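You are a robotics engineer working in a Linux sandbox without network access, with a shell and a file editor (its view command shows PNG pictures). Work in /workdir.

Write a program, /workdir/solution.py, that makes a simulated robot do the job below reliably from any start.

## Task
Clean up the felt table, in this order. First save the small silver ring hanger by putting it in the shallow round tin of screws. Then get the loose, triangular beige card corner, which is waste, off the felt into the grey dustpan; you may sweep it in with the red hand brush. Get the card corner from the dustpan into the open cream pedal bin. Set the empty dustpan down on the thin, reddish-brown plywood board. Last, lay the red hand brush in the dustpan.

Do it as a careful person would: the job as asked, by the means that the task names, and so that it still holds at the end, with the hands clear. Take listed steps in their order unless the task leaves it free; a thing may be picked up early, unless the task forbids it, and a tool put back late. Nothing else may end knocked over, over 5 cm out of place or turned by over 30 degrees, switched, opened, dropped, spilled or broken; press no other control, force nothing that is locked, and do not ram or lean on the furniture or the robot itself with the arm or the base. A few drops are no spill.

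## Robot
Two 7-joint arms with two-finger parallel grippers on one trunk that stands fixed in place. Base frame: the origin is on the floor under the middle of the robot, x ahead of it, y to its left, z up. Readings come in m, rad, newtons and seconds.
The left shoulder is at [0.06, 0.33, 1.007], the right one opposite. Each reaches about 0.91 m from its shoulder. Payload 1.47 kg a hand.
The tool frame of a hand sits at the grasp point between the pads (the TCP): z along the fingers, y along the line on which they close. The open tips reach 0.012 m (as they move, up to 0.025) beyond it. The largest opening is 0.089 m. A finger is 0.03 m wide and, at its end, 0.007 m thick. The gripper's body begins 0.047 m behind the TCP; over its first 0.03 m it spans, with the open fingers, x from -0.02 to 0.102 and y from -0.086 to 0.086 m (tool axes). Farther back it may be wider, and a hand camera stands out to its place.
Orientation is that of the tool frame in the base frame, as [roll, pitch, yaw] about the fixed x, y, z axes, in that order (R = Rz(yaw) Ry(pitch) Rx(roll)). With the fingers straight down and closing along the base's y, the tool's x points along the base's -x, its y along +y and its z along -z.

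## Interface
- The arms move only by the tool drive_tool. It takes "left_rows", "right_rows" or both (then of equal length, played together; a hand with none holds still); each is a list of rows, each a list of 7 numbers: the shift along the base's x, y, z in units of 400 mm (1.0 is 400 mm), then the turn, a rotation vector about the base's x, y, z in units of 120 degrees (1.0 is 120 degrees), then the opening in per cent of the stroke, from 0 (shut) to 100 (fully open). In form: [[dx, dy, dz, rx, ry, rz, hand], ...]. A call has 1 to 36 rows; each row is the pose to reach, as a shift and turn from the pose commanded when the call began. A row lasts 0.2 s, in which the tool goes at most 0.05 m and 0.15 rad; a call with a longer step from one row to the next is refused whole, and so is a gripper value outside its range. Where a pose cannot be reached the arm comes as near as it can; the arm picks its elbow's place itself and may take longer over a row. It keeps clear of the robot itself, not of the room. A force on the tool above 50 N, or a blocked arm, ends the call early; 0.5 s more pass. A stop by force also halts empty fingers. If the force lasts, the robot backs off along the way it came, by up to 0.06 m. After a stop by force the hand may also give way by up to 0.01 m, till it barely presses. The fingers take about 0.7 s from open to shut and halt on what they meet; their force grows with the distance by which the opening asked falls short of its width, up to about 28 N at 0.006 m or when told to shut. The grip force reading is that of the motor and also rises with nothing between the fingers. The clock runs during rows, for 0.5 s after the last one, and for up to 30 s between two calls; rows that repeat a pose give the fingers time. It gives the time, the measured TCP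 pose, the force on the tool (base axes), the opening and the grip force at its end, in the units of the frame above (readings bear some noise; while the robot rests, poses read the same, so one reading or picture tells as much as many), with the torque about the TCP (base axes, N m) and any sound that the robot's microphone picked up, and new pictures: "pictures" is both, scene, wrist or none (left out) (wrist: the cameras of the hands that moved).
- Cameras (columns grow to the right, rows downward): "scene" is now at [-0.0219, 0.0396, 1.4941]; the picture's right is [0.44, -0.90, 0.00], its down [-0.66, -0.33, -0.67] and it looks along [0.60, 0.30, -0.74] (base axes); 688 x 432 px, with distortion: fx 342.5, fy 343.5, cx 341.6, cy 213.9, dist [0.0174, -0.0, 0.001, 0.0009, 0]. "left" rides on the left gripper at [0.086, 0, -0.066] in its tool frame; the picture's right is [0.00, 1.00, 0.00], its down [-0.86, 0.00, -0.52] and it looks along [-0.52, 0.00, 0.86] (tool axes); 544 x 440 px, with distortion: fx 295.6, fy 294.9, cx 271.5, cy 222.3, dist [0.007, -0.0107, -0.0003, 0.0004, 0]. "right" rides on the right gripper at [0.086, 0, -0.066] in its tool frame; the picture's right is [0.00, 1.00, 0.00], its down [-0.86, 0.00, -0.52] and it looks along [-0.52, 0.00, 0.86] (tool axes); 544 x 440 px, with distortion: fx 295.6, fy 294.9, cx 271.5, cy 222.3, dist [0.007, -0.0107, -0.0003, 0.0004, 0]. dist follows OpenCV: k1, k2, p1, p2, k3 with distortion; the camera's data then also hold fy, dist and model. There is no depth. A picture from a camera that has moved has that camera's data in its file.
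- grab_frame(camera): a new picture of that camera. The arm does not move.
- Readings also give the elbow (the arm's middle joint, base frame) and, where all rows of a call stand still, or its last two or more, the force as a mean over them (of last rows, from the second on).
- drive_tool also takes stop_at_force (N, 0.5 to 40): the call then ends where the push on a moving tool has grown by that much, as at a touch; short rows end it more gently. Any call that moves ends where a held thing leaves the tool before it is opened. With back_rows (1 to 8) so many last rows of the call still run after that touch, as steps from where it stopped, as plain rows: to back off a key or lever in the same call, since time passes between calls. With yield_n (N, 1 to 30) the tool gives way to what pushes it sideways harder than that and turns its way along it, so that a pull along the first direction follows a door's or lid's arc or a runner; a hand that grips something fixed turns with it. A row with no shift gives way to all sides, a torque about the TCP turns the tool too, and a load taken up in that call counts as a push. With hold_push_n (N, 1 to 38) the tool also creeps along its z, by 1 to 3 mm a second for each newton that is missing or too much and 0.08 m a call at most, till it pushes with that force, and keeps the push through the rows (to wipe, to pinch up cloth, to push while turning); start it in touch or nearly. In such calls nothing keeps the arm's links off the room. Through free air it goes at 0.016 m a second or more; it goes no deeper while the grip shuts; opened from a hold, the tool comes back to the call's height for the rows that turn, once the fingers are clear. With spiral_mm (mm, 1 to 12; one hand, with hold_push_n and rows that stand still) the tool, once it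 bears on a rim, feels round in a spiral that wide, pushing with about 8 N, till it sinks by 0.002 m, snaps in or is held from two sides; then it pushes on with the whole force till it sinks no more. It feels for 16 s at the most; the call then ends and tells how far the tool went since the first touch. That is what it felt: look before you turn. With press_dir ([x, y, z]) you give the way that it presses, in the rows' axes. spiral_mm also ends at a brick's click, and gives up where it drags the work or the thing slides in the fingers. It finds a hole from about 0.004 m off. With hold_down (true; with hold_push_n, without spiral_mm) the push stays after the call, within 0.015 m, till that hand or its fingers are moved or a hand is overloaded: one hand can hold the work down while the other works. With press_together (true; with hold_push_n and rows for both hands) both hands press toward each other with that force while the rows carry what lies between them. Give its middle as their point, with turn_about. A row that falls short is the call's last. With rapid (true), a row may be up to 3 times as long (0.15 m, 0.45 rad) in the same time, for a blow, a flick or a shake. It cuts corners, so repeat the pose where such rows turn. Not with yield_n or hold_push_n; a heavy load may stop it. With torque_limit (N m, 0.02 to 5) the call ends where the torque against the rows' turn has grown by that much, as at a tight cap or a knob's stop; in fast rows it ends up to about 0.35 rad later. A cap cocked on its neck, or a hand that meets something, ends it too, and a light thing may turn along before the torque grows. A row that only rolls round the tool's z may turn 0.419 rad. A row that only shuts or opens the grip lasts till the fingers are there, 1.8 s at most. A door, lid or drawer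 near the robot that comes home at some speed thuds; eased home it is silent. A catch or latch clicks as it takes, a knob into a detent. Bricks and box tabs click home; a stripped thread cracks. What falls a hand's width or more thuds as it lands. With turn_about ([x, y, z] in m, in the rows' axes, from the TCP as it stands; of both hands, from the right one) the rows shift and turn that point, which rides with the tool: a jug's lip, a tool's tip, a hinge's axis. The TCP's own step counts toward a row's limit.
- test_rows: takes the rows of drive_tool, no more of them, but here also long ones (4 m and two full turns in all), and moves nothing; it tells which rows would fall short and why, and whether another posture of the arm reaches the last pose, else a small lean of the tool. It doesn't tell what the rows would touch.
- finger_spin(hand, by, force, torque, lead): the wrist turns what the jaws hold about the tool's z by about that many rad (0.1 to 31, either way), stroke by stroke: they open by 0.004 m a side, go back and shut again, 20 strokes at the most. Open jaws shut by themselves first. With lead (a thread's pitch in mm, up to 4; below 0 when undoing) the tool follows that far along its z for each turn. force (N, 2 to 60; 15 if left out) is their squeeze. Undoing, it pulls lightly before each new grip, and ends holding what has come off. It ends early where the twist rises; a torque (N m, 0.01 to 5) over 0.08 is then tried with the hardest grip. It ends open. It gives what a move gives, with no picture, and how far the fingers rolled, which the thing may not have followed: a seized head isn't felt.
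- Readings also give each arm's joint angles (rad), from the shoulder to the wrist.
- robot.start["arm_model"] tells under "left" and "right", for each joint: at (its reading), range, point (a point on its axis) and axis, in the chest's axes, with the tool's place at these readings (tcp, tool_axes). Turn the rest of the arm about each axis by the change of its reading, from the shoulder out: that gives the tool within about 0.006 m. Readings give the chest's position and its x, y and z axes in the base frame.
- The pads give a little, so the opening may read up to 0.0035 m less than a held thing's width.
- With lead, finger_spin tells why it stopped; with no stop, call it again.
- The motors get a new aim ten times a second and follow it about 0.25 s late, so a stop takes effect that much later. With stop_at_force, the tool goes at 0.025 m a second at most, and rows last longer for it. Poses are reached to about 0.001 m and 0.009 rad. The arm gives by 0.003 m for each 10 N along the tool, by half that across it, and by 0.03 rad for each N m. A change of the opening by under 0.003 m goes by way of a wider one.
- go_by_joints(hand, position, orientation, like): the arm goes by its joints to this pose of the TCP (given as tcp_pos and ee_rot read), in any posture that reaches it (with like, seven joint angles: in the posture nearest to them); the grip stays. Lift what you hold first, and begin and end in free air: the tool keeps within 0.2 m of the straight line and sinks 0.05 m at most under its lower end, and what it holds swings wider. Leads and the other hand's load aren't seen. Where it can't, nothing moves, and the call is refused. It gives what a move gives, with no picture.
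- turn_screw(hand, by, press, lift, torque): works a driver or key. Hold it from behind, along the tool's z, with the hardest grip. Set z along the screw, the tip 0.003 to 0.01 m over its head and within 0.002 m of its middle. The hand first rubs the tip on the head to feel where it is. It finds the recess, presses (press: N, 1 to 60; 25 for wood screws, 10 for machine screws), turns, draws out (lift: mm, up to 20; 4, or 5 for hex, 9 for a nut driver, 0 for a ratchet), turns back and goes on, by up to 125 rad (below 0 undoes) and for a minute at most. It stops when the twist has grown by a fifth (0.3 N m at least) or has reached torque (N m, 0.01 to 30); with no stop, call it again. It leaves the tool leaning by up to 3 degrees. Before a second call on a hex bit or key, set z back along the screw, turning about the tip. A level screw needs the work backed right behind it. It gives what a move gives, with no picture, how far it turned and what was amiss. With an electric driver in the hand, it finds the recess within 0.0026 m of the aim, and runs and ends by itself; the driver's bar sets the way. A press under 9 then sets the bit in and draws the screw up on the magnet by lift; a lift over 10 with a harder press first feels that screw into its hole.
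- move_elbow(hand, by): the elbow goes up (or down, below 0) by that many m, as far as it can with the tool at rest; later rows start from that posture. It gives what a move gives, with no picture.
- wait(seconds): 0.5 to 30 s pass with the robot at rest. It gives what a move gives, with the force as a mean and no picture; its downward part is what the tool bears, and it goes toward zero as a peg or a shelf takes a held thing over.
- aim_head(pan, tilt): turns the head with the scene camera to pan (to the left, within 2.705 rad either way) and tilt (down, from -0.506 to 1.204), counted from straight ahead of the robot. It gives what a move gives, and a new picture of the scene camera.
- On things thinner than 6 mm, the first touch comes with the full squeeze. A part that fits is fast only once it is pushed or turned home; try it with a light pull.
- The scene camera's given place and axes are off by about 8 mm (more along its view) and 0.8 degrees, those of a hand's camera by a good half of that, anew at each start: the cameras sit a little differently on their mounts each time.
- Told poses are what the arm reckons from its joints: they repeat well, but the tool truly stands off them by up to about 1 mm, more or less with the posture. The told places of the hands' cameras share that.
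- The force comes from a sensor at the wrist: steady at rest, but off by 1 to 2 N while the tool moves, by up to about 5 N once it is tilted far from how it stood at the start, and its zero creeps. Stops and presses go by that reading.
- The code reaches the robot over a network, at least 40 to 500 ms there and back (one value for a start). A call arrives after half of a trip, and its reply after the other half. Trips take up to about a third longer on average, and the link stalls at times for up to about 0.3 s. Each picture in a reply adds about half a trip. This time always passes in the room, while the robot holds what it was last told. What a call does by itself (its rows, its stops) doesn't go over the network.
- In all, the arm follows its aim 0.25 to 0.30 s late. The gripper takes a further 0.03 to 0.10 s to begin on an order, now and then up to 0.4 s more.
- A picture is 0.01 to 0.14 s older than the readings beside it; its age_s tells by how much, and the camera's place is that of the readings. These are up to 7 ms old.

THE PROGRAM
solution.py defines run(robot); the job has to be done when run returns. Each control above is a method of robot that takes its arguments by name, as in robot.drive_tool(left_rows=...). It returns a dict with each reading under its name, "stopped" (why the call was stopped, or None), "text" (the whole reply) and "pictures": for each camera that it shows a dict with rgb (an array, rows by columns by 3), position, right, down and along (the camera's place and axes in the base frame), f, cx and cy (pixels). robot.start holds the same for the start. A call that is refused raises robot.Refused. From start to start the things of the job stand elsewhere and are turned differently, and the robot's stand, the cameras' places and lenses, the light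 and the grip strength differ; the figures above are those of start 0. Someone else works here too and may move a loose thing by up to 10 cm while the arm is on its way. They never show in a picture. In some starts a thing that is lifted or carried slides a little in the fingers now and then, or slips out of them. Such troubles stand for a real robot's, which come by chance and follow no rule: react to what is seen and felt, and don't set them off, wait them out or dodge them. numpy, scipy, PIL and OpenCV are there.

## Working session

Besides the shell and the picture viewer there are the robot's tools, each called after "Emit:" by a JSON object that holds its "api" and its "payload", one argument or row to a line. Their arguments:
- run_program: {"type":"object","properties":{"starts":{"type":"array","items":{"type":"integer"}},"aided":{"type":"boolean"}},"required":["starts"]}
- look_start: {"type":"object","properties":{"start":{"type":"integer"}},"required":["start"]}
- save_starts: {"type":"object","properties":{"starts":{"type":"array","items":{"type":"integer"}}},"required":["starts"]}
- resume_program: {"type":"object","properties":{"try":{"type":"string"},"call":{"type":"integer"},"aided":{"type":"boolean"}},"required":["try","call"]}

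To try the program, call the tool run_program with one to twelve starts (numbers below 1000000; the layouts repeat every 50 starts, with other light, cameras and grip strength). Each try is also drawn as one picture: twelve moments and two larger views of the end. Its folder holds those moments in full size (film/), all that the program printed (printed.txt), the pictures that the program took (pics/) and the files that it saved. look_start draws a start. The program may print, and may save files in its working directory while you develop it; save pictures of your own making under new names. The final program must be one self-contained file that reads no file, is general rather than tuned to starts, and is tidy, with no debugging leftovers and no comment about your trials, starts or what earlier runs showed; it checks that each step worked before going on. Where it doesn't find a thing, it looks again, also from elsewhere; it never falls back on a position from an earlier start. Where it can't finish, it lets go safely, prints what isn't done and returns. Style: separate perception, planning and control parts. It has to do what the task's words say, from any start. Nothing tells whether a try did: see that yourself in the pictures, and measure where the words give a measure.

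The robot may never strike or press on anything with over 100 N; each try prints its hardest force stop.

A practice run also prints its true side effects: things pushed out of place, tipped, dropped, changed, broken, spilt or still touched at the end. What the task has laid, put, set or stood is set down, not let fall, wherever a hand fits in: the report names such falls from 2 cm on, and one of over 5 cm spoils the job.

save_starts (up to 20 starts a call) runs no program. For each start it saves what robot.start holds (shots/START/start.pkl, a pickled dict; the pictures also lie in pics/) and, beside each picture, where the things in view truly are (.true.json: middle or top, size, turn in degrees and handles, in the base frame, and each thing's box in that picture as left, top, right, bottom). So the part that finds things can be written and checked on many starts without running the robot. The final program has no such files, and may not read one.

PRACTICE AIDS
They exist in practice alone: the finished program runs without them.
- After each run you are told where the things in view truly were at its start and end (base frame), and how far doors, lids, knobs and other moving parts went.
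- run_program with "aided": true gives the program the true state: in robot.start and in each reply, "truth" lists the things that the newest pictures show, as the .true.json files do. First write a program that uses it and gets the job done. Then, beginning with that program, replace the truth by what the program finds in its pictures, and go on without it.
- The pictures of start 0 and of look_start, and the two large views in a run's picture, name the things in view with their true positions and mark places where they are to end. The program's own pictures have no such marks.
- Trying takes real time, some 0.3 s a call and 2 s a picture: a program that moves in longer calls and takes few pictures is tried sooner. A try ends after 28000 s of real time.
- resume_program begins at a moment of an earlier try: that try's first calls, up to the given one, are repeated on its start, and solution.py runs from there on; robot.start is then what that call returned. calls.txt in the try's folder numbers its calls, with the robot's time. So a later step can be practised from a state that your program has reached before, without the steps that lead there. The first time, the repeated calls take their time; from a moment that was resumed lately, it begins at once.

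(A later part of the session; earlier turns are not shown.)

```bash
cd /workdir/dev; cat src/50_plan.py src/55_goals.py
```

```text
# ======================================================================================
# Planning: free space and paths
# ======================================================================================

LINK_MARGIN = 0.008
TRAVEL_MARGIN = 0.03
CLUTTER_HEIGHT = 0.045
GRAZE = 0.0025
AMPLE = 0.08


def pair_gaps(a, a_radii, b, b_radii):
    """The gaps between every ball of one set and every ball of another."""
    square = ((a * a).sum(-1)[..., :, None] + (b * b).sum(-1)[..., None, :]
              - 2 * a @ np.swapaxes(b, -1, -2))
    return np.sqrt(np.maximum(square, 0)) - a_radii[:, None] - b_radii


def polyline(corners, step=0.03, turn_step=0.12):
    """Evenly spaced poses along a chain of poses, both ends included."""
    return corners[:1] + [pose for a, b in zip(corners, corners[1:])
                          for pose in line_of_poses(a, b, step, turn_step)]


class Room:
    """What one arm, with its opening and its load, has to keep clear of."""

    def __init__(self, hand, things, walls, front, other_arm, opening, load=None):
        self.hand, self.things, self.walls, self.front, self.load = hand, things, walls, front, load
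        self.other_arm = other_arm
        self.hand_balls = self.tool_balls = hand_balls(opening)
        if load:
            skin = load.pose.place(load.shape.skin)
            self.tool_balls = np.vstack([self.hand_balls, np.column_stack([skin, np.zeros(len(skin))])])

    def distance(self, points, floor=TABLE):
        flat = points.reshape(-1, 3)
        off_mast = flat - HEAD
        off_mast[:, 2] = np.maximum(off_mast[:, 2], 0)
        least = np.minimum.reduce([flat[:, 2] - floor, norm(off_mast) - 0.05, norm(flat - HEAD) - 0.14]
                                  + [wall.offset - flat @ wall.normal for wall in self.walls])
        for shape, pose in self.things:
            local = pose.local(flat)
            near = box_distance(local, shape.lows.min(0), shape.highs.max(0)) < 0.07 + AMPLE
            least[near] = np.minimum(least[near], shape.distance(local[near]))
        return least.reshape(points.shape[:-1])

    def tool_gaps(self, poses):
        """The free space round each ball of the hand and its load, at each of some tool poses."""
        centres = np.array([pose.place(self.tool_balls[:, :3]) for pose in poses])
        return self.distance(centres) - self.tool_balls[:, 3]

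    def tool_fits(self, poses, taking, graze=GRAZE):
        """Whether the tool is free all along a line; a thing to be taken may touch what it lies by."""
        gaps = self.tool_gaps(poses)
        if taking:
            load = slice(len(self.hand_balls), None)
            gaps[:, load] -= np.clip(gaps[0, load].min(), -0.012, 0)
        return gaps.min() > -graze

    def hand_gap(self, pose):
        """The free space between the hand and the things round it."""
        return (self.distance(pose.place(self.hand_balls[:, :3]), 0) - self.hand_balls[:, 3]).min()

    def arm_clearance(self, joints, floor=TABLE):
        """The free space round the arm's links, and between the tool and the robot."""
        centres, radii, link = arm_balls(self.hand, joints, self.tool_balls)
        gaps = pair_gaps(centres, radii, *self.other_arm).min(-1) - 0.05
        links = (link > 0) & (link < 6)
        gaps[..., links] = np.minimum(gaps[..., links], self.distance(centres[..., links, :], floor)
                                      - radii[links] - LINK_MARGIN)
        for near, far in ((link <= 1, link >= 4), ((link == 2) | (link == 3), link == 6)):
            own = pair_gaps(centres[..., far, :], radii[far], centres[..., near, :], radii[near])
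            gaps[..., far] = np.minimum(gaps[..., far], own.min(-1) + 0.005)
        return np.minimum(gaps[..., link > 0].min(-1), AMPLE)

    def travel_clearance(self, joints):
        """The free space on a move by the joints, above any clutter.

        A load has to stay over the table, and a large one has to stay about level.
        """
        floor = TABLE + CLUTTER_HEIGHT
        tcp, axes = tool_pose(self.hand, joints)
        centres = tcp[..., None, :] + self.tool_balls[:, :3] @ np.swapaxes(axes, -1, -2)
        clearance = np.minimum(self.arm_clearance(joints, floor),
                               (self.distance(centres, floor) - self.tool_balls[:, 3]).min(-1))
        if self.load:
            across, edge = self.front
            clearance = np.minimum(clearance, (tcp @ across - edge + 0.06) / 4)
        if self.load and self.load.shape.radius > 0.1:
            clearance = np.minimum(clearance, 0.5 * ((axes @ self.load.pose.R)[..., 2, 2] - 0.75))
        return clearance

    def along(self, joints, poses):
        """The arm's clearance along a line of poses from each of some postures, and where each ends.

        The clearance is below zero for a posture in which the line cannot be followed.
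        """
        track, miss = follow(self.hand, joints, poses)
        followed = (miss < 0.002) & (joint_room(track).min(1) > 0.1)
        return np.where(followed, self.arm_clearance(track).min(1), -1.0), track[:, -1]


class Router:
    """Finds a path in joint space between two postures."""

    def __init__(self, room, start, goal, margin, barred, rng):
        self.room, self.margin, self.barred, self.rng = room, margin, barred, rng
        self.ends = np.array([start, goal])
        self.end_clearance = room.travel_clearance(self.ends)

    def slack(self, joints):
        """Clearance beyond what is needed; less is needed close to a cramped end of the path."""
        from_ends = abs(joints[:, None] - self.ends).max(-1)
        need = (self.end_clearance - 0.004 + 0.03 * from_ends).min(1)
        slack = self.room.travel_clearance(joints) - np.minimum(need, self.margin)
        for posture in self.barred:
            slack[abs(joints - posture).max(1) < np.minimum(0.4, from_ends.min(1))] = -1
        return slack

    def free(self, a, b):
        way = np.linspace(a, b, int(abs(b - a).sum() / 0.08) + 3)
        return self.slack(way[2::6]).min() > 0 and self.slack(way).min() > 0

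    def samples(self, count, spread):
        start, goal = self.ends
        joints = start + self.rng.random((count, 1)) * (goal - start)
        scale = spread * self.rng.random((count, 1)) * [1.0, 0.8, 1.0, 0.8, 0.7, 0.7, 0.4]
        joints = joints + self.rng.normal(size=(count, 7)) * scale
        tcp, axes = tool_pose(self.room.hand, joints)
        joints = joints[(joint_room(joints) > 0.3) & (joints[:, 3] > 0.65) & (tcp[:, 0] > 0.05) & (axes[:, 2, 2] < 0)]
        return joints[self.slack(joints) > 0.01]

    def path(self):
        """The postures to pass, the goal last; None if no path is found."""
        start, goal = self.ends
        if self.free(start, goal):
            return [goal]
        trees = [[(start, None)], [(goal, None)]]
        for spread in (0.7, 1.2, 1.2, 1.8, 1.8):
            nodes = self.samples(250, spread)
            tcp, end_tcps = (tool_pose(self.room.hand, joints).p for joints in (nodes, self.ends))
            detour = (norm(nodes[:, None] - self.ends) + 4 * norm(tcp[:, None] - end_tcps)).sum(1)
            for node in nodes[np.argsort(detour)][:70]:
                links = [self.attach(tree, node) for tree in trees]
                if all(links):
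                    return self.shortened(self.branch(links[0])[::-1] + self.branch(links[1])[1:])
        return None

    def attach(self, tree, node):
        nearest = sorted(tree[1:], key=lambda entry: norm(entry[0] - node))[:2]
        for parent in [tree[0]] + nearest:
            if self.free(parent[0], node):
                tree.append((node, parent))
                return tree[-1]
        return None

    @staticmethod
    def branch(entry):
        nodes = []
        while entry:
            node, entry = entry
            nodes.append(node)
        return nodes

    def shortened(self, nodes):
        kept, at = [], 0
        while at < len(nodes) - 1:
            at = next((k for k in range(len(nodes) - 1, at + 1, -1) if self.free(nodes[at], nodes[k])), at + 1)
            kept.append(nodes[at])
        return kept


# ======================================================================================
# Planning: taking and setting down
# ======================================================================================

# The tool's pose in the thing's frame.
Grasp = namedtuple("Grasp", "pose width opening cost")
# A line into a tool pose, with the postures in which it can be entered and what each costs.
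Access = namedtuple("Access", "line entries costs")
Goal = namedtuple("Goal", "pose cost")
# One end of a transfer: the line and the posture chosen for it.
Visit = namedtuple("Visit", "line entry")
Transfer = namedtuple("Transfer", "hand shape grasp pick goal cost")

FINGER_ROOM = 0.026
LIFT = 0.115
HOVER = 0.04


@lru_cache(maxsize=None)
def grasps_of(shape):
    """The ways to take a thing, the surest first."""
    found = []
    lean_cost = 0.6 if shape.radius > 0.06 else 4 if shape.radius > 0.03 else 30
    for point, width, cost, rolls in shape.grips:
        for lean, roll, flip in product(np.radians(shape.leans), np.radians(rolls), (0, np.pi)):
            opening = np.clip(width + min(width, FINGER_ROOM) + 0.02 * abs(roll), 0.03, FULL_OPENING)
            balls, tips = hand_balls(opening), box(-.015, .015, -opening / 2, opening / 2, 0, tip_reach(width))
            axes = rot_x(roll) @ rot_z(flip) @ FINGERS_DOWN @ rot_y(lean)
            lowest = shape.floor - (tips @ axes[2]).min()
            tcp = point - np.clip((point[2] - lowest) / axes[2, 2], 0.006, 0.02) * axes[:, 2]
            if shape is HANGER:
                tcp = tcp + 0.008 * np.sign(np.round(axes[2, 0], 3)) * axes[:, 0]
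            pose = Pose(np.append(tcp[:2], max(tcp[2], lowest)), axes)
            if (shape.distance(pose.place(balls[:, :3])) - balls[:, 3]).min() > -0.002:
                extra = lean_cost * lean ** 2 + (0.4 + 1.5 * abs(roll) if roll else 0)
                found.append(Grasp(pose, width, opening, cost + extra))
    return sorted(found, key=lambda grasp: grasp.cost)


def hover_line(line, loaded):
    """The poses from the outer end of a line to just short of its inner end.

    A load goes straight down; an empty hand moves square to the line on which its jaws shut.
    """
    jaws = line[-1].R[:, 1]
    if loaded or abs(jaws[2]) < 0.1:
        return line[:-1] + [line[-1].raised(HOVER)]
    hover = line[-1].shifted((HOVER + 0.01) * unit(UP - jaws[2] * jaws))
    return [line[0], hover.raised(0.03), hover]


def spread_out(joints, count):
    """The first postures of a list that differ clearly from each other."""
    kept = []
    for posture in joints:
        if len(kept) < count and all(abs(posture - other).max() > 0.25 for other in kept):
            kept.append(posture)
    return np.array(kept)


def cramp_cost(clearance):
    return 1.5 * np.clip(1 - clearance / 0.045, 0, 1) ** 2


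def travel_cost(start, end):
    return 0.08 * (abs(end - start) * [1, 1, 1, 1, 1, 1, 0.4]).sum(-1)


def posture_cost(hand, joints):
    """Dislikes joints near their stops, and an elbow that is low or behind the shoulder."""
    elbow = link_frames(hand, joints)[2][0] - SHOULDER[hand]
    return (2.0 * np.maximum(0.5 - joint_room(joints), 0) + 1.0 * np.maximum(0.15 - elbow[..., 2], 0)
            + 2.0 * np.maximum(-elbow[..., 0], 0))


def other_hand(hand):
    return HANDS[hand == "left"]


class Planner:
    """Chooses hands, grasps and postures for a given state of the table and the arms.

    It shuns the tool poses at which something has gone wrong before.
    """

    def __init__(self, things, walls, front, joints, shunned=()):
        self.things, self.walls, self.front, self.joints, self.shunned = things, walls, front, joints, shunned

    def room(self, hand, opening, load=None, other_yields=False):
        """The room for one arm; the other arm counts as it stands, unless it will make way."""
        other = other_hand(hand)
        centres, radii, link = arm_balls(other, self.joints[other], np.vstack([PALM_BALLS, (0, 0, -.03, .09)]))
        other_arm = (centres[link == 0], radii[link == 0] + 0.03) if other_yields else (centres, radii)
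        things = [thing for name, thing in self.things.items() if not (load and name == load.shape.name)]
        return Room(hand, things, self.walls, self.front, other_arm, opening, load)

    def ways_out(self, hand, pose):
        """Lines on which the tool may leave a pose, with what each costs."""
        inward = unit((SHOULDER[hand] - pose.p) * [1, 1, 0])
        off_bin = unit((pose.p - self.things["bin"].pose.p) * [1, 1, 0])
        round_bin = np.cross(UP, inward) * np.sign(np.cross(UP, inward) @ off_bin)
        yield [pose, pose.raised(LIFT)], 0.0
        for side in (0.06 * inward, 0.07 * round_bin, 0.05 * inward + 0.12 * round_bin):
            yield [pose, pose.raised(0.045), pose.raised(LIFT).shifted(side)], 0.1 + norm(side)

    def access(self, room, pose, taking=False):
        """The best line to a tool pose; None if the pose is out of reach."""
        hand = room.hand
        if norm(pose.p - SHOULDER[hand]) > 0.906:
            return None
        joints = postures(hand, pose)
        if not len(joints) or not room.tool_fits([pose], taking):
            return None
        joints = joints[::len(joints) // 90 + 1]
        clear = room.arm_clearance(joints)
        rank = np.argsort(posture_cost(hand, joints) + cramp_cost(clear))
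        joints = spread_out(joints[rank[clear[rank] > 0]], 10)
        failures = sum(side == hand and norm(bad.p - pose.p) < 0.02 and norm(bad.turn_to(pose)) < 0.2
                       for side, bad in self.shunned)
        best, risk = None, 0.6 * failures + 60 * max(0, 0.006 - room.hand_gap(pose))
        for corners, cost in self.ways_out(hand, pose) if len(joints) else ():
            if not room.tool_fits(polyline(corners, 0.015), taking):
                continue
            clear, entries = room.along(joints, polyline(corners, 0.04))
            at_entry = room.travel_clearance(entries)
            ok = (clear > 0) & (joint_room(entries) > 0.22) & (at_entry > 0.003)
            costs = cost + risk + posture_cost(hand, entries) + cramp_cost(clear) + cramp_cost(at_entry)
            if ok.any() and (best is None or costs[ok].min() < best.costs.min()):
                best = Access(corners[::-1], entries[ok], costs[ok])
            if ok.any() and np.minimum(clear, at_entry)[ok].max() > 0.03:
                break
        return best

    def best_goal(self, room, goals, starts, start_costs, limit=np.inf):
        """The cheapest goal for the room's load: cost, goal, the start posture's index, visit."""
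        best, reached = None, 0
        for goal in goals:
            if goal.cost + start_costs.min() + 0.2 > limit or reached >= 20:
                break
            way = self.access(room, goal.pose @ room.load.pose.inverse())
            if way:
                reached += 1
                total = start_costs[:, None] + way.costs + goal.cost + travel_cost(starts[:, None], way.entries)
                i, j = np.unravel_index(total.argmin(), total.shape)
                if total[i, j] < limit:
                    limit, best = total[i, j], (total[i, j], goal, i, Visit(way.line, way.entries[j]))
        return best

    def transfer(self, thing, goals, limit=np.inf):
        """The best way for one hand to take a thing to one of its goals; None if there is none."""
        best = None
        for grasp, hand in product(grasps_of(thing.shape), HANDS):
            if grasp.cost + goals[0].cost + 0.4 > limit:
                break
            room = self.room(hand, grasp.opening, Load(thing.shape, grasp.pose.inverse()), True)
            way = self.access(room, thing.pose @ grasp.pose, taking=True)
            if way:
                costs = grasp.cost + way.costs + 0.5 * travel_cost(self.joints[hand], way.entries)
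                found = self.best_goal(room, goals, way.entries, costs, limit)
                if found:
                    limit, goal, i, _ = found
                    best = Transfer(hand, thing.shape, grasp, Visit(way.line, way.entries[i]), goal, limit)
        return best

    def relay(self, thing, goals, spots, limit):
        """A transfer to one of some spots from which a second one reaches the goals."""
        spots = list(spots)
        for _ in range(8):
            first = self.transfer(thing, spots, limit - 1.5) if spots else None
            if not first:
                return None
            moved = Thing(thing.shape, first.goal.pose)
            later = Planner({**self.things, thing.shape.name: moved}, self.walls, self.front, self.joints)
            if later.transfer(moved, goals, min(limit - first.cost, goals[0].cost + 5)):
                return first
            spots = [spot for spot in spots if norm(spot.pose.p - moved.pose.p) > 0.07
                     or abs(wrap(spot.pose.yaw - moved.pose.yaw)) > 0.7]
        return None

    def vantage(self, point, distance, hands, load=None):
        """A hand, the first if it will do, and a posture in which its camera looks down on a point."""
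        best = (np.inf, None)
        for rank, hand in enumerate(hands):
            room = self.room(hand, FULL_OPENING, load, True)
            joints, costs = [np.zeros((0, 7))], [np.zeros(0)]
            for farther, tilt, toward in product((1.0, 1.35), (0.1, 0.4, 0.75), turns(8)):
                axes = rot_z(toward) @ rot_y(tilt)
                sight = point + np.linspace(0.12, farther * distance, 12)[:, None] * axes[:, 2]
                for spin in turns(6) if room.distance(sight).min() > 0.02 else ():
                    camera = Pose(sight[-1], axes @ rot_z(spin) @ rot_x(np.pi - 0.12))
                    joints.append(postures(hand, camera @ HAND_CAMERA.inverse(), 10))
                    costs.append(np.full(len(joints[-1]), 0.6 * rank + 1.5 * tilt ** 2 + 2 * (farther - 1)))
            joints = np.concatenate(joints)
            costs = np.concatenate(costs) + posture_cost(hand, joints) + travel_cost(self.joints[hand], joints)
            for batch in np.array_split(np.argsort(costs), 20) if len(costs) > 20 else ():
                if costs[batch[0]] > best[0]:
                    break
                clear = room.travel_clearance(joints[batch])
                total = np.where(clear > 0.015, costs[batch] + 2 * cramp_cost(clear), np.inf)
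                if total.min() < best[0]:
                    best = (total.min(), (hand, joints[batch[total.argmin()]]))
        return best[1]

    def rest(self, hand):
        """A posture in which an arm is drawn in, high and well to its own side."""
        room, side = self.room(hand, FULL_OPENING), 1 if hand == "left" else -1
        best = (np.inf, None)
        for angle, radius, height in product((1.0, 0.5, 0.0), (0.2, 0.28), (1.25, 1.38)):
            place = SHOULDER[hand] * [1, 1, 0] + radius * heading(side * angle) + height * UP
            for yaw in side * angle + turns(4):
                joints = postures(hand, Pose(place, rot_z(yaw) @ FINGERS_DOWN), 16)
                if len(joints):
                    costs = (0.6 * (1 - angle) + posture_cost(hand, joints) + travel_cost(self.joints[hand], joints)
                             + 3 * cramp_cost(room.travel_clearance(joints) - 0.02))
                    best = min(best, (costs.min(), joints[costs.argmin()]), key=lambda entry: entry[0])
        return best[1]


# ======================================================================================
# Planning: where things are to go
# ======================================================================================

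def by_cost(goals):
    return sorted(goals, key=lambda goal: goal.cost)


def tilted_goals(shape, middles, tilts, tilt_cost):
    """Goals that bring the middle of a thing to given points, at any turn and some tilt."""
    goals = []
    for (middle, cost), tilt in product(middles, np.radians(tilts)):
        for toward, yaw in product(turns(8), turns(6)) if tilt else product([0], turns(12)):
            axes = rot_z(toward) @ rot_y(tilt) @ rot_z(yaw - toward)
            place = middle + 0.5 * shape.radius * np.sin(tilt) * UP - axes @ shape.middle
            goals.append(Goal(Pose(place, axes), cost + tilt_cost * tilt ** 2))
    return by_cost(goals)


def goals_in_tin(shape, tin):
    """Poses of the hanger just above the screws."""
    return tilted_goals(shape, [(tin.pose.place((0, 0, 0.0125 + shape.middle[2])), 0)], (0, 15, 30, 42), 4.0)


def goals_in_bin(shape, bin_):
    """Poses of the card in the bin's mouth, on the side away from the lid."""
    spots = [(0, -0.025, -0.03, 0), (0, -0.03, 0.015, 0.5)]
    middles = [(bin_.pose.place((x, y, BIN_HEIGHT + z)), cost) for x, y, z, cost in spots]
    return tilted_goals(shape, middles, (0, 25, 50, 70), 0.5)


def card_goals_in_pan(shape, pan):
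    spots = [(0.05, 0, 0), (0.075, 0, 0.3), (0.06, 0.04, 0.4), (0.06, -0.04, 0.4)]
    middles = [(pan.pose.place((x, y, PAN_FLOOR + shape.middle[2])), cost) for x, y, cost in spots]
    return tilted_goals(shape, middles, (0,), 0)


def goals_on_board(shape, board):
    """Poses of the dustpan with its whole body on the board, the nearer to the middle the better."""
    goals = []
    body = box(*PAN_BODY.T.ravel(), 0, 0)
    for yaw in turns(24):
        spread = (body @ rot_z(yaw).T)[:, :2]
        low, high = -BOARD_HALF - spread.min(0) + 0.008, BOARD_HALF - spread.max(0) - 0.008
        if (low > high + 0.002).any():
            continue
        inset = np.minimum(0.012, (high - low) / 2)
        ideal = np.clip(0, low + inset, high - inset)
        places = [np.clip(ideal + step, low, high) for step in [0, *ring(0.035, 0, 6)[:, :2]]]
        for place in np.unique(np.round(places, 3), axis=0):
            pose = Pose.flat(*place, yaw, BOARD_TOP)
            overhang = max(0, (abs(pose.place(shape.corners)[:, :2]) - BOARD_HALF).max())
            edge = np.minimum(place - low, high - place).min()
            goals.append(Goal(board.pose @ pose, 12 * norm(place) + 8 * overhang + 40 * max(0, 0.012 - edge)))
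    return by_cost(goals)


@lru_cache(maxsize=None)
def brush_places(shape):
    """Poses in the pan's frame with the brush's head on the floor, clear of the walls and the handle."""
    points = np.vstack([np.linspace(part.points[:, None], part.points[None], 11).reshape(-1, 3)
                        for part in shape.parts])
    points = np.unique(np.round(points / 0.004) * 0.004, axis=0)
    goals = []
    for yaw in turns(24):
        turned, head = (p @ rot_z(yaw).T + PAN_FLOOR * UP for p in (points, shape.parts[2].points))
        fitting = []
        for x, y in product(np.arange(0.02, 0.111, 0.015), np.arange(-0.06, 0.061, 0.015)):
            place = (x, y, 0) - rot_z(yaw) @ (shape.middle * [1, 1, 0])
            low, high = (head + place).min(0), (head + place).max(0)
            room = min(low[0] + 0.034, 0.16 - high[0], low[1] + 0.1185, 0.1185 - high[1])
            if room > 0.009:
                cost = 12 * np.hypot(x - 0.04, y) + 50 * max(0, 0.02 - room) + 10 * max(0, high[0] - 0.128)
                fitting.append(Goal(Pose.flat(*place[:2], yaw, PAN_FLOOR), cost))
        clear = (goal for goal in by_cost(fitting) if box_distance(
            (turned + goal.pose.p * [1, 1, 0])[:, None], PAN.lows[2:], PAN.highs[2:]).min() > 0.003)
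        goals += islice(clear, 2)
    return by_cost(goals)


def brush_goals_in_pan(shape, pan):
    return [Goal(pan.pose @ goal.pose, goal.cost) for goal in brush_places(shape)]


def goals_on_felt(shape, grid, bare, near):
    """Places for a thing with bare felt all round it, the nearer to a point the better."""
    goals, half = [], int(shape.radius / grid.cell) + 5
    for yaw in turns(12):
        plan = np.zeros((2 * half + 1,) * 2, np.uint8)
        paint(plan, ((shape.corners - shape.middle) @ rot_z(yaw).T)[:, 1::-1] / grid.cell + half, 1)
        plan = grow(plan, 2)
        fits = correlate(bare.astype(np.float32), plan) > plan.sum() - 0.5
        for middle in grid.points(TABLE)[::3, ::3][fits[::3, ::3]]:
            pose = Pose(middle - rot_z(yaw) @ (shape.middle * [1, 1, 0]), rot_z(yaw))
            goals.append(Goal(pose, 2 * norm((middle - near)[:2])))
    return by_cost(goals)
```

```bash
cd /workdir/dev; cat src/60_control.py src/70_job.py
```

```text
# ======================================================================================
# Control
# ======================================================================================

LIGHT_SQUEEZE = 0.0025


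class Mishap(Trouble):
    """Something went otherwise than planned; the step can be tried again."""


class OutOfReach(Mishap):
    """The load has to be set down and taken anew."""


class Arms:
    """Gives the robot its orders, and keeps its readings, the working hand and what that holds."""

    def __init__(self, robot):
        self.robot, self.readings = robot, dict(robot.start)
        self.opening = {hand: self.width(hand) for hand in HANDS}
        self.hand, self.load = None, None

    def call(self, control, **arguments):
        reply = getattr(self.robot, control)(**arguments)
        self.readings.update(reply)
        return reply

    def joints(self, hand):
        return np.array(self.readings[f"{hand}_joint angles"])

    def pose(self, hand):
        return Pose(np.array(self.readings[f"{hand}_tcp_pos"]),
                    Rotation.from_euler("xyz", self.readings[f"{hand}_ee_rot"]).as_matrix())

    def width(self, hand):
        return self.readings[f"{hand}_gripper_width"]

    def balls(self):
        """Centres and radii of balls round both arms as they stand."""
        arms = [arm_balls(hand, self.joints(hand), hand_balls(self.width(hand))) for hand in HANDS]
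        return np.vstack([arm[0] for arm in arms]), np.concatenate([arm[1] for arm in arms])

    def carried(self):
        return [Thing(self.load.shape, self.pose(self.hand) @ self.load.pose)] if self.load else []

    def play(self, hand, rows, **options):
        """Play rows of (shift, turn, opening); True if nothing stopped them."""
        scaled = [[*(shift / 0.4), *(spin / np.radians(120)), min(100.0, 100 * opening / FULL_OPENING)]
                  for shift, spin, opening in rows]
        return not self.call("drive_tool", **{f"{hand}_rows": scaled}, pictures="none", **options)["stopped"]

    def drive(self, hand, corners, step=0.022, **options):
        """Take the tool along straight lines through some poses; True if nothing stopped it."""
        poses = polyline([self.pose(hand), *corners], step, 0.09)[1:]
        for first in range(0, len(poses), 36):
            start = self.pose(hand)
            rows = [(pose.p - start.p, start.turn_to(pose), self.opening[hand]) for pose in poses[first:first + 36]]
            if not self.play(hand, rows, **options):
                return False
        return True

    def set_opening(self, hand, opening, steps=1):
        openings = np.linspace(self.width(hand), opening, steps + 1)[1:]
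        self.opening[hand] = opening
        self.play(hand, [(np.zeros(3), np.zeros(3), max(value, 0.0)) for value in openings])

    def grips(self):
        """Whether the working hand holds anything; a slack grip is tightened to make sure."""
        if self.opening[self.hand] > 0 and self.readings[f"{self.hand}_gripper_force"] < 4:
            self.set_opening(self.hand, 0.0, steps=2)
        return self.width(self.hand) > 0.0012

    def go(self, hand, joints):
        """Move by the joints; False if the robot finds no way there."""
        pose = tool_pose(hand, joints)
        try:
            reply = self.call("go_by_joints", hand=hand, position=pose.p.tolist(), like=joints.tolist(),
                              orientation=Rotation.from_matrix(pose.R).as_euler("xyz").tolist())
        except self.robot.Refused:
            return False
        if reply["stopped"] and "left the tool" not in reply["stopped"]:
            raise Mishap("a move was stopped on its way")
        return True

    def match_elbow(self, hand, joints):
        """Bring the elbow to the height that it has in a posture."""
        rise = link_frames(hand, joints)[2][0][2] - link_frames(hand, self.joints(hand))[2][0][2]
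        if abs(rise) > 0.005:
            self.call("move_elbow", hand=hand, by=float(rise))


class Mover:
    """Takes the arms from one posture to another, round everything that is in the way."""

    JOINT_STEP = 0.5

    def __init__(self, arms, eyes):
        self.arms, self.eyes = arms, eyes
        self.shunned, self.rng = [], np.random.default_rng(0)

    def planner(self):
        joints = {hand: self.arms.joints(hand) for hand in HANDS}
        return Planner(self.eyes.things, self.eyes.walls, self.eyes.front, joints, self.shunned)

    def room(self, hand):
        load = self.arms.load if hand == self.arms.hand else None
        return self.planner().room(hand, self.arms.width(hand) + (0.02 if load else 0), load)

    def travel(self, hand, goal):
        margin, barred = TRAVEL_MARGIN, []
        for _ in range(8):
            path = Router(self.room(hand), self.arms.joints(hand), goal, margin, barred, self.rng).path()
            if path is None:
                margin /= 2
                if margin < 0.005:
                    break
                continue
            stray = self.pass_through(hand, path)
            if stray is None:
                return
            barred.append(stray)
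        raise Mishap("no free way for the arm")

    def pass_through(self, hand, path):
        """Follow a path in short steps; gives the first posture that the arm did not take, if any."""
        for a, b in zip([self.arms.joints(hand), *path], path):
            for step in np.linspace(a, b, int(abs(b - a).max() / self.JOINT_STEP) + 2)[1:]:
                if not self.arms.go(hand, step):
                    return step
                self.check_load()
                meant, taken = arm_balls(hand, np.array([step, self.arms.joints(hand)]), PALM_BALLS)[0]
                if norm(meant - taken).max() > 0.025 and not np.allclose(step, path[-1]):
                    return step
        return None

    def use(self, hand):
        """Make a hand the working one, with the other arm out of its way."""
        if hand != self.arms.hand:
            self.rest(other_hand(hand))
            self.arms.hand = hand

    def rest(self, hand):
        self.travel(hand, self.planner().rest(hand))

    def check_load(self):
        if self.arms.load and not self.arms.grips():
            (shape, pose), self.arms.load = self.arms.carried()[0], None
            self.eyes.expect(shape, pose)
            raise Mishap(f"the {shape.name} slipped out of the fingers")

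    def view_from_above(self, point, distance):
        """A hand camera's picture of a point; None if no hand gets there."""
        first = self.arms.hand or "left"
        hands = [first] if self.arms.load else [first, other_hand(first)]
        found = self.planner().vantage(point, distance, hands, self.arms.load)
        if not found:
            return None
        hand, joints = found
        self.use(hand)
        if not self.arms.load:
            self.arms.set_opening(hand, FULL_OPENING)
        self.travel(hand, joints)
        return self.eyes.from_hand(hand)


class Handler(Mover):
    """Takes things and sets them down, looking again at every stage."""

    def line_is_free(self, room, line, taking):
        """Whether the arm, as it stands, can take the tool along a line."""
        corners = [self.arms.pose(room.hand), *line]
        clearance = room.along(self.arms.joints(room.hand)[None], polyline(corners, 0.03))[0][0]
        return clearance > -2 * GRAZE and room.tool_fits(polyline(corners, 0.015)[::-1], taking, 2 * GRAZE)

    def approach(self, visit, load, opening, aim, taking):
        """Go to just short of the inner end of a line, and shift the line twice to where the aim tells."""
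        hand, line = self.arms.hand, visit.line
        self.travel(hand, visit.entry)
        if not self.line_is_free(self.planner().room(hand, opening, load), line, taking):
            self.arms.match_elbow(hand, visit.entry)
        try:
            for hovering in (False, True):
                line = moved_line(line, aim())
                room = self.planner().room(hand, opening, load)
                if not self.line_is_free(room, line[-1:] if hovering else line[1:], taking):
                    raise Mishap("the way down is not free")
                if not hovering and not self.arms.drive(hand, hover_line(line, not taking)[1:]):
                    self.check_load()
                    raise Mishap("the hand met something")
        except Mishap:
            self.leave(line)
            raise
        return line

    def leave(self, line):
        """Back out along a line from wherever the tool stands on it."""
        here = self.arms.pose(self.arms.hand)
        way = hover_line(line, bool(self.arms.load))[::-1]
        self.arms.drive(self.arms.hand, [pose for pose in way[:-1] if pose.p[2] > here.p[2] + 0.002] + way[-1:])
        self.check_load()

    def close_in(self, end, force):
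        """Go the last short way, and stop at a touch."""
        hand = self.arms.hand
        self.arms.drive(hand, [self.arms.pose(hand).toward(end, 0.2), end], stop_at_force=force)

    def sighted(self, name):
        """A thing as the working hand's camera sees it now."""
        if not self.eyes.check(self.arms.hand, name):
            raise Mishap(f"the {name} is not where it was")
        return self.eyes.things[name]

    def take(self, plan):
        """Pick up a thing as planned."""
        hand, shape, grasp = plan.hand, plan.shape, plan.grasp
        load = Load(shape, grasp.pose.inverse())

        def aim():
            thing = self.sighted(shape.name)
            if thing.shape is not shape:
                raise Mishap(f"the {shape.name} lies on another side")
            return thing.pose @ grasp.pose

        self.shunned.append((hand, plan.pick.line[-1]))
        self.use(hand)
        self.arms.set_opening(hand, grasp.opening)
        line = self.approach(plan.pick, load, grasp.opening, aim, True)
        self.close_in(line[-1], 4)
        if norm(self.arms.pose(hand).p - line[-1].p) < 0.004:
            shut = grasp.width - LIGHT_SQUEEZE if shape is HANGER else 0.0
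            self.arms.set_opening(hand, shut, steps=2 + int(60 * grasp.opening))
            if self.arms.grips() and 0.3 * grasp.width < self.arms.width(hand) < grasp.width + 0.012:
                self.arms.load = load
                self.leave(line)
                self.shunned.pop()
                return
            self.arms.set_opening(hand, grasp.opening)
        self.leave(line)
        raise Mishap(f"the fingers did not get hold of the {shape.name}")

    def put(self, goals, touch, target=None):
        """Take the load to the best of some goals and let go of it; they go along with a named target."""
        hand, load = self.arms.hand, self.arms.load
        found = self.planner().best_goal(self.room(hand), goals, self.arms.joints(hand)[None], np.zeros(1))
        if not found:
            raise OutOfReach(f"the {load.shape.name} cannot be brought to its place like this")
        visit = found[3]
        end = visit.line[-1]
        on_target = target and self.eyes.things[target].pose.inverse() @ end
        self.shunned.append((hand, end))
        line = self.approach(visit, load, self.arms.width(hand) + 0.02,
                             lambda: self.sighted(target).pose @ on_target if target else end, False)
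        self.shunned.pop()
        self.close_in(line[-1].raised(-0.006 if touch else 0), touch or 3)
        if self.arms.grips():
            self.let_go()
        self.leave(line)

    def put_straight_down(self):
        """Lower the load till it touches whatever is beneath, and let go of it."""
        start = self.arms.pose(self.arms.hand)
        self.close_in(start.raised(TABLE - start.p[2]), 4)
        self.let_go()
        self.arms.drive(self.arms.hand, [start])

    def let_go(self):
        (shape, pose), width = self.arms.carried()[0], self.arms.width(self.arms.hand)
        self.arms.load = None
        self.arms.set_opening(self.arms.hand, width + np.clip(width, 0.015, 0.02), steps=3)
        self.eyes.expect(shape, pose)


def moved_line(line, end):
    """A line shifted and turned to a new end; a large change is a mishap."""
    if norm(end.p - line[-1].p) > 0.035 or norm(line[-1].turn_to(end)) > 0.6:
        raise Mishap("something has moved")
    return [Pose(pose.p + end.p - line[-1].p, end.R) for pose in line]


# ======================================================================================
# The job
# ======================================================================================

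# touch: the force at which the thing counts as set down; 0 where it is let go in a vessel.
Step = namedtuple("Step", "name target goals touch words")
STEPS = [
    Step("hanger", "tin", goals_in_tin, 0, "put the hanger in the screw tin"),
    Step("card", "dustpan", card_goals_in_pan, 3, "get the card corner into the dustpan"),
    Step("card", "bin", goals_in_bin, 0, "get the card corner from the dustpan into the bin"),
    Step("dustpan", "board", goals_on_board, 6, "set the dustpan down on the board"),
    Step("brush", "dustpan", brush_goals_in_pan, 6, "lay the brush in the dustpan"),
]
VESSEL = {step.name: step.target for step in STEPS if not step.touch}


def lies_on(thing, base):
    """Whether the card or the brush's head lies in the dustpan, or the dustpan's body on the board."""
    foot = {"card": thing.shape.middle[None], "brush": thing.shape.parts[-1].points,
            "dustpan": box(*PAN_BODY.T.ravel(), 0, 0)}[thing.shape.name]
    low, high = PAN_BODY if base.shape is PAN else (-BOARD_HALF, BOARD_HALF)
    leeway = -0.015 if thing.shape.name == "card" else 0.015
    return all(covers(base, low - leeway, high + leeway, point) for point in thing.pose.place(foot))


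class Job:
    """Always works on the first step whose result does not stand."""

    MISHAPS = 16
    LOOKS = 14
    RELAY_ABOVE = 4.0

    def __init__(self, robot):
        self.arms = Arms(robot)
        self.eyes = Eyes(self.arms)
        self.handler = Handler(self.arms, self.eyes)
        self.taken_from = {}
        self.stowed, self.set_down = set(), set()

    def survey(self):
        """Find the things with the head alone, before an arm moves."""
        eyes = self.eyes
        views = eyes.start_views()
        for angle in (0.85, 0.2, -0.45):
            views.append(eyes.from_head(0.6 * heading(angle) + TABLE * UP))
        if not eyes.find("bin", views):
            raise Trouble("the bin is not in sight")
        views.append(eyes.from_head(middle_of(eyes.things.pop("bin"))))
        for name in LEAST:
            eyes.find(name, views)
        eyes.map_room(views)

    def may_be_stowed(self, name):
        if name not in VESSEL or name not in self.taken_from:
            return False
        middle, reach = self.eyes.whereabouts(name)
        return norm(self.eyes.things[VESSEL[name]].pose.p - middle) < reach

    def views_of(self, name):
        """Ever new pictures of where a thing may be, the likeliest places first."""
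        eyes, cells = self.eyes, self.eyes.CELLS.points(TABLE)
        middle, reach = eyes.whereabouts(name)
        radius = STANCES[name][0].radius
        if self.arms.hand:
            yield eyes.from_hand(self.arms.hand)
        yield eyes.from_head(middle)
        if self.arms.load and self.arms.load.shape.radius > 0.1:
            self.park()
        if self.may_be_stowed(name):
            vessel = eyes.things[VESSEL[name]]
            yield self.handler.view_from_above(vessel.pose.p + 0.02 * UP, 0.2 + vessel.shape.highs[0, 2])
        unseen = eyes.table_cells() & (norm(cells - middle) < reach - radius)
        for _ in range(self.LOOKS):
            if not unseen.any():
                return
            nearest = cells[unseen][norm(cells[unseen] - middle).argmin()]
            spot = cells[unseen & (norm(cells - nearest) < 0.14)].mean(0)
            unseen &= norm(cells - nearest) > 0.06
            view = self.handler.view_from_above(spot, np.clip(12 * radius, 0.26, 0.48))
            if view:
                yield view
                unseen &= ~eyes.shows(view, 25 * radius)

    def search(self, name):
        """Look for a thing about its last place; True if it is seen there or in its vessel."""
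        views = []
        for view in filter(None, self.views_of(name)):
            views = views[-1:] + [view]
            self.eyes.review([view])
            if self.eyes.find(name, views):
                return True
            if self.may_be_stowed(name) and self.eyes.sees_inside(VESSEL[name], view):
                self.stow(name)
                return True
        return False

    def stow(self, name):
        self.stowed.add(name)
        del self.eyes.things[name]

    def locate(self, name):
        """Make sure where a thing is. One let go in its vessel and not seen outside counts as inside."""
        if name in self.stowed or self.eyes.knows(name) or name in self.eyes.things and self.search(name):
            return
        if name in self.set_down and self.may_be_stowed(name):
            self.stow(name)
            return
        self.eyes.doubted[name] = self.eyes.ANYWHERE
        if not self.search(name):
            raise Trouble(f"the {name} is not to be found")

    def stands(self, step):
        """Whether the result of a step stands, as far as is known."""
        things, name = self.eyes.things, step.name
        if name in self.stowed or not step.touch or not {name, step.target} <= things.keys():
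            return name in self.stowed
        if self.arms.load and self.arms.load.shape.name == name:
            return name == "card" and lies_on(self.taken_from[name], things[step.target])
        return name in self.set_down | {"card"} and lies_on(things[name], things[step.target])

    def next_step(self):
        for step in STEPS:
            if not self.arms.load:
                self.locate(step.name)
            if not self.arms.load and step.name not in self.stowed:
                self.locate(step.target)
            if not self.stands(step):
                return step
        return None

    def spots_for(self, thing):
        return goals_on_felt(thing.shape, self.eyes.CELLS, self.eyes.bare & self.eyes.table_cells(), middle_of(thing))

    def take(self, plan):
        name = plan.shape.name
        self.set_down.discard(name)
        self.handler.take(plan)
        self.taken_from[name] = self.eyes.things[name]

    def park(self):
        """Set the load down where it was taken, or else on bare felt."""
        name = self.arms.load.shape.name
        others = [goal._replace(cost=goal.cost + 1) for goal in self.spots_for(self.arms.carried()[0])]
        self.handler.put([Goal(self.taken_from[name].pose, 0), *others], 3)

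    def fetch(self, step):
        """Pick up the thing of a step; where no one grasp will do, first move it to a better place."""
        thing, planner = self.eyes.things[step.name], self.handler.planner()
        goals = step.goals(thing.shape, self.eyes.things[step.target])
        plan = planner.transfer(thing, goals)
        cost = plan.cost if plan else 3 * self.RELAY_ABOVE
        relay = cost > self.RELAY_ABOVE and step.target != "bin" and planner.relay(thing, goals, self.spots_for(thing), cost)
        if not (relay or plan):
            view = self.handler.view_from_above(middle_of(thing), 0.4)
            if view:
                self.eyes.review([view])
            raise Mishap(f"no hand can take the {step.name} to the {step.target}")
        self.take(relay or plan)
        if relay:
            self.handler.put([relay.goal], 3)

    def work_on(self, step):
        """Bring a step one move nearer to its end."""
        load = self.arms.load
        if not load:
            self.fetch(step)
        elif load.shape.name != step.name:
            self.park()
        elif not self.eyes.knows(step.target):
            self.locate(step.target)
        else:
            try:
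                self.handler.put(step.goals(load.shape, self.eyes.things[step.target]), step.touch, step.target)
                self.set_down.add(step.name)
            except OutOfReach:
                self.park()
                raise

    def stand_back(self):
        """Draw the working arm in, and take a last look."""
        with suppress(Mishap):
            self.handler.rest(self.arms.hand)
        self.eyes.review([self.eyes.from_head(self.eyes.things["board"].pose.p)])

    def do(self):
        self.survey()
        mishaps, checked = 0, False
        for _ in range(4 * self.MISHAPS):
            try:
                step = self.next_step()
                if step:
                    checked = False
                    self.work_on(step)
                elif checked:
                    return
                else:
                    self.stand_back()
                    checked = True
            except Mishap as mishap:
                print(f"Trying again: {mishap}.")
                mishaps += 1
                if mishaps > self.MISHAPS:
                    break
        raise Trouble("too much has gone wrong")

    def give_up(self):
        """Set down whatever is held, and tell what is left to do."""
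        for _ in range(3):
            with suppress(Mishap):
                if self.arms.load:
                    self.park()
        with suppress(Mishap):
            if self.arms.load:
                self.handler.put_straight_down()
        for step in STEPS:
            if not self.stands(step):
                print(f"Not done: {step.words}.")


def run(robot):
    job = Job(robot)
    try:
        job.do()
        print("The table is cleaned up.")
    except (Trouble, robot.Refused) as trouble:
        print(f"Stopping: {trouble}.")
        job.give_up()
```

```bash
cd /workdir/dev; cat ed.py build.sh logger.py replay.py data.py tshow.py
```

```text
def sub(f,a,b):
    f=f if '/' in f else '/workdir/dev/src/'+[x for x in sorted(__import__('os').listdir('/workdir/dev/src')) if x.startswith(f)][0]
    s=open(f).read();assert s.count(a)==1,(f,s.count(a),a);open(f,'w').write(s.replace(a,b))
def between(f,a,b,new):
    "replace from the start of a up to (not including) b; b None: to the end"
    f=f if '/' in f else '/workdir/dev/src/'+[x for x in sorted(__import__('os').listdir('/workdir/dev/src')) if x.startswith(f)][0]
    s=open(f).read();assert s.count(a)==1,(f,s.count(a),a);i=s.index(a);j=len(s) if b is None else s.index(b,i+1);open(f,'w').write(s[:i]+new+s[j:])
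#!/bin/bash
cd /workdir/dev; ./mk.sh ${1:-900} src/*.py logger.py

import pickle as _pk, builtins as _bi, time as _time
NAMES={'picture hanger':'hanger','screw tin':'tin','card corner':'card','dustpan':'dustpan','pedal bin':'bin','plywood backing board':'board','hand brush':'brush'}
np.set_printoptions(precision=3,suppress=True,linewidth=220)
_call=Arms.call;LAST={};PICS=[];CTX={};_LOG=[]
def note(*a):
    if not _LOG: _LOG.append(open('log.txt','w'))
    _bi.print(*a,file=_LOG[0],flush=True)
def print(*a,**k):
    note('>>',*a);_bi.print(*a,flush=True)
def dump(control,a,r):
    r=r and {k:({c:{x:y for x,y in p.items() if x!='rgb'} for c,p in (v or {}).items()} if k=='pictures' else v) for k,v in r.items()}
    with open('replies.pkl','ab') as f: _pk.dump((control,a,r),f)
def keep(arms,r):
    for c,p in (r.get('pictures') or {}).items():
        H=arms;load=H.load
        PICS.append(dict(camera=c,position=np.array(p['position']),along=np.array(p['along']),n=CTX.get('n',0),stage=CTX.get('stage'),truth=r.get('truth'),
            readings={k:v for k,v in arms.readings.items() if k.startswith(('left_','right_'))},
            load=(H.hand,load.shape.name,load.pose.p,load.pose.R) if load else None))
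        _pk.dump(PICS,open('pics.pkl','wb'))
def call(self,control,**a):
    if not PICS: keep(self,self.robot.start);dump('start',{},self.robot.start)
    CTX['n']=CTX.get('n',0)+1
    try: r=_call(self,control,**a)
    except self.robot.Refused as e: note('REFUSED',control,e,a.get('like'));dump(control,a,None);raise
    keep(self,r);dump(control,a,r)
    h=a.get('hand') or ('left' if 'left_rows' in a else 'right' if 'right_rows' in a else None);o='%3d %6.1f %s '%(CTX['n'],r.get('time',0),control[:5])
    if h: o+='%s p%s w%.4f g%.0f F%s '%(h[0],self.pose(h).p,self.width(h),r[h+'_gripper_force'],np.array(r[h+'_wrist_force']))
    if 'camera' in a: o+=a['camera']
    if 'like' in a and abs(self.joints(h)-a['like']).max()>.15: o+='dq%s '%(self.joints(h)-a['like']).round(2)
    if r.get('stopped'): o+='STOP '+r['stopped'][:110]
    snd=[l for l in r.get('text','').split('\n') if 'heard' in l.lower() or 'thud' in l.lower()]
    if snd: o+=' SOUND %s'%snd
    for t in r.get('truth') or []:
        n=NAMES.get(t['name'])
        if n:
            v=(*t['centre'],t['yaw'],t['tilt'])
            if n in LAST and (norm(np.array(v[:3])-LAST[n][:3])>0.002 or abs(v[3]-LAST[n][3])>1.5 or abs(v[4]-LAST[n][4])>1.5):
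                o+=' [%s %s'%(n,v)
                if h: o+=' rel%s'%self.pose(h).local(v[:3])
                o+=']';LAST[n]=v
            LAST.setdefault(n,v)
    note(o);return r
Arms.call=call

def _wrap(cls,fn,pre=None,post=None):
    f=getattr(cls,fn)
    def g(s,*a,**k):
        if pre: pre(s,*a,**k)
        t=_time.time();r=f(s,*a,**k)
        if post: post(s,r,_time.time()-t,*a,**k)
        return r
    setattr(cls,fn,g)
def _stage(*a): CTX['stage']=a if len(a)>1 else a[0];note('=====',*a)
def _err(th):
    n=th.shape.name
    if n not in LAST: return '%s(%.3f %.3f %.0f)'%(n,*th.pose.p[:2],np.degrees(th.pose.yaw))
    v=LAST[n];sym={'board':180,'tin':1e-6}.get(n,360);k=STANCES[n].index(th.shape)
    return '%s%s %.0f/%.0f'%(n,'*'*k,1000*norm(th.pose.p[:2]-v[:2]),(np.degrees(th.pose.yaw)-v[3]-(135 if n=='card' else 0)+sym/2)%sym-sym/2)
def _plan(p): return p and '%s c%.1f g%.1f x%.2f lean %.0f roll %.0f'%(p.hand,p.cost,p.goal.cost,p.grasp.pose.p[0],np.degrees(np.arccos(-p.grasp.pose.R[2,2])),np.degrees(np.arcsin(p.grasp.pose.R[2,1])))
CTX['stage']='survey'
_wrap(Job,'survey',None,lambda s,r,t:note('survey',[_err(x) for x in s.eyes.things.values()],s.eyes.walls,s.eyes.front))
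_wrap(Job,'search',lambda s,n:_stage('look',n,None))
_wrap(Job,'stand_back',lambda s:_stage('end',None,None))
_wrap(Job,'stow',lambda s,n:note('stowed',n))
_wrap(Handler,'take',lambda s,p:_stage('take',p.shape.name,None))
_wrap(Handler,'put',lambda s,g,t,target=None:_stage('put',s.arms.load.shape.name,target))
_wrap(Planner,'transfer',None,lambda s,r,t,*a:note('  transfer',_plan(r),'%.1fs'%t))
_wrap(Planner,'relay',None,lambda s,r,t,*a:print('relay',a[0].shape.name,'direct %.1f'%a[3],_plan(r),'%.0fs'%t))
_wrap(Planner,'vantage',None,lambda s,r,t,*a:note('  vantage',a[0],a[1],r and r[0],'%.1fs'%t))
_wrap(Router,'path',None,lambda s,r,t:(r is None or len(r)>1) and note('  route',r and len(r),s.margin,s.end_clearance,'%.1fs'%t))
_wrap(Eyes,'find',None,lambda s,r,t,n,v:note('  find',_err(s.things[n]) if r else n+' NO'))
_wrap(Eyes,'review',lambda s,*a,**k:CTX.update(d=set(s.doubted)),lambda s,r,t,*a,**k:set(s.doubted)-CTX['d'] and note('  DOUBT',set(s.doubted)-CTX['d']))
_hit=hanger_in_tin;_cib=card_in_bin
def hanger_in_tin(v,t): r=_hit(v,t);note('  in tin %.2f'%r);return r
def card_in_bin(v,t): r=_cib(v,t);note('  in bin %.0f'%(r*1e6));return r
"replay.py RUN: feeds the logged replies of a run to the present source, as long as the kinds of calls agree"
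import sys,os;sys.path.insert(0,'/workdir/dev')
from common import *; from logs import entries
class Diverged(BaseException): pass
def replies(run):
    out=[];pics=[e['file'] for e in entries(run)]
    with open(f'/workdir/runs/{run}/replies.pkl','rb') as f:
        for _ in range(5000):
            try: out.append(pickle.load(f))
            except EOFError: break
    for c,a,r in out:
        for p in ((r or {}).get('pictures') or {}).values(): p['file']=pics.pop(0)
    return out
class Robot:
    class Refused(Exception): pass
    def __init__(s,run,stop=10**9): s.R=replies(run);s.k=0;s.stop=stop;s.start=s.full(s.R[0][2])
    def full(s,r):
        for p in (r.get('pictures') or {}).values(): p['rgb']=cv2.imread(p['file'])[...,::-1].copy()
        return r
    def __getattr__(s,name):
        def f(**a):
            s.k+=1
            if s.k>=min(len(s.R),s.stop) or s.R[s.k][0]!=name: raise Diverged(s.k,name)
            if s.R[s.k][2] is None: raise s.Refused('as logged')
            return s.full(s.R[s.k][2])
        return f
def replay(run,stop=10**9,log=False):
    "the module and the job as they stand when call number `stop` is asked for"
    import types
    text=src()+(open('/workdir/dev/logger.py').read() if log else '');open('/tmp/sol_mod.py','w').write(text);S=types.ModuleType('sol');exec(compile(text,'/tmp/sol_mod.py','exec'),S.__dict__)
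    os.makedirs('/tmp/rp',exist_ok=True);os.chdir('/tmp/rp');robot=Robot(run,stop);job=S.Job(robot)
    try: job.do()
    except Diverged as e: print('stopped at',e.args)
    except S.Trouble as e: print('TROUBLE',e)
    return S,job
if __name__=='__main__': replay(sys.argv[1],log=True)
import sys,time; sys.path.insert(0,'/workdir/dev')
from common import *; from logs import entries
RUNS=sorted(os.path.basename(os.path.dirname(p)) for p in glob.glob('/workdir/runs/0[1-9]*/pics.pkl') if int(p.split('/')[3][:3])>=13)
def raw(ep):
    "list of dict(camera,pic,readings,T,stage,load,tag)"
    if isinstance(ep,int):
        d,T=load(ep);T={NAMES.get(k,k):t for k,t in T.items()}
        return [dict(camera=c,pic=d['pictures'][c],readings=d,T=T,stage='survey',load=None,tag='%d %s'%(ep,c[0])) for c in ('scene','left','right')]
    out=[];known={}
    for e in entries(ep):
        known={**known,**e['T']}
        out.append(dict(camera=e['camera'],pic=loadpic(e['file']),readings=e['readings'],T=known,seen=set(e['T']),stage=e['stage'],load=e['load'],n=e['n'],tag=ep[1:3]+'/'+ep[9:]+' '+os.path.basename(e['file'])[:5]))
    first={}
    for e in out[::-1]: first.update({k:e['T'][k] for k in e['seen']})
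    for e in out: e['T']={**first,**e['T']}
    return out
def episode(S,ep):
    es=raw(ep);M=S.Cameras();f='/workdir/dev/cal/%s.npy'%ep
    for e in es:
        th=[true_thing(S,e,n) for n in S.STANCES if resting(e,n)] if e['stage']!='survey' else [];carried=[]
        if e['load']:
            h,n,p,R=e['load'];r=e['readings'];tool=S.Pose(np.array(r[h+'_tcp_pos']),S.Rotation.from_euler('xyz',r[h+'_ee_rot']).as_matrix());carried=[S.Thing(S.STANCES[n][0],tool@S.Pose(p,R))]
        e['view']=S.View(e['camera'],e['pic'],M,balls_of(S,e['readings']),th,carried)
    if os.path.exists(f): M.errors=np.load(f);M.offset=M.offsets(M.errors)
    else:
        for e in es[:6]: M.add(e['view'])
        np.save(f,M.errors)
    return es
def true_thing(S,e,n):
    t=e['T'].get(n)
    if t is None: return None
    if n=='bin':
        l=e['T'].get('pedal bin lid')
        yaw=np.radians(t['yaw'])
    else: yaw=np.radians(t['yaw']+(135 if n=='card' else 0))
    z=t['foot_top_z'][0];z=0.8 if z<0.8015 else z
    return S.Thing(S.STANCES[n][0],S.Pose.flat(*t['centre'][:2],yaw,z))
def resting(e,n):
    t=e['T'].get(n);return t is not None and t['tilt']<6 and t['foot_top_z'][0]<0.812 and not (e['load'] and e['load'][1]==n)
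if __name__=='__main__':
    S=module();os.makedirs('/workdir/dev/cal',exist_ok=True)
    for ep in starts()+RUNS:
        t=time.time();es=episode(S,ep);print(ep,len(es),'%.1f'%(time.time()-t),end=' | ',flush=True)
"replay a logged run through Eyes and draw some pictures: tshow.py RUN NAME COLOUR log-numbers... (green truth, red fit from truth, blue find)"
import sys
RUN,NAME,COL,*NUMS=sys.argv[1:];sys.argv=sys.argv[:1]
from ttrack import *; from show import draw,gray; from mont import mont
es=raw(RUN);A=FakeArms();E=S.Eyes(A);ims=[];lab=[]
for k,e in enumerate(es):
    A.e=e;c=A.carried();A.load=S.Load(c[0].shape,None) if c else None
    if e['stage']!='survey': E.things={n:true_thing(S,e,n) for n in S.STANCES if resting(e,n) or n==NAME}
    v=E.view(e['camera'],e['pic'])
    if str(e['n']) in NUMS:
        t=true_thing(S,e,NAME);B=S.Backdrop(v,t.shape,t.pose.p[2],E.others(NAME));s=S.fit(t,[B],E.others(NAME),t.pose)
        im=draw(S,v,E.things.values())
        if s: im=draw(S,v,[s.thing],(255,0,0),im)
        print(e['n'],s and np.round([*err(s.thing,t),*s[1:]],2).tolist(),[np.round([*err(s.thing,t),*s[1:]],2).tolist() for s in E.sightings(NAME,[v])])
        if E.find(NAME,[v]): im=draw(S,v,[E.things[NAME]],(0,128,255),im)
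        im[~v.free]//=2;ims+=[im,gray(B.evidence(COL))];lab+=[str(e['n']),'']
mont(ims,'/workdir/view/a.png',2 if len(ims)<7 else 4,1 if len(ims)<7 else .65,lab)
```

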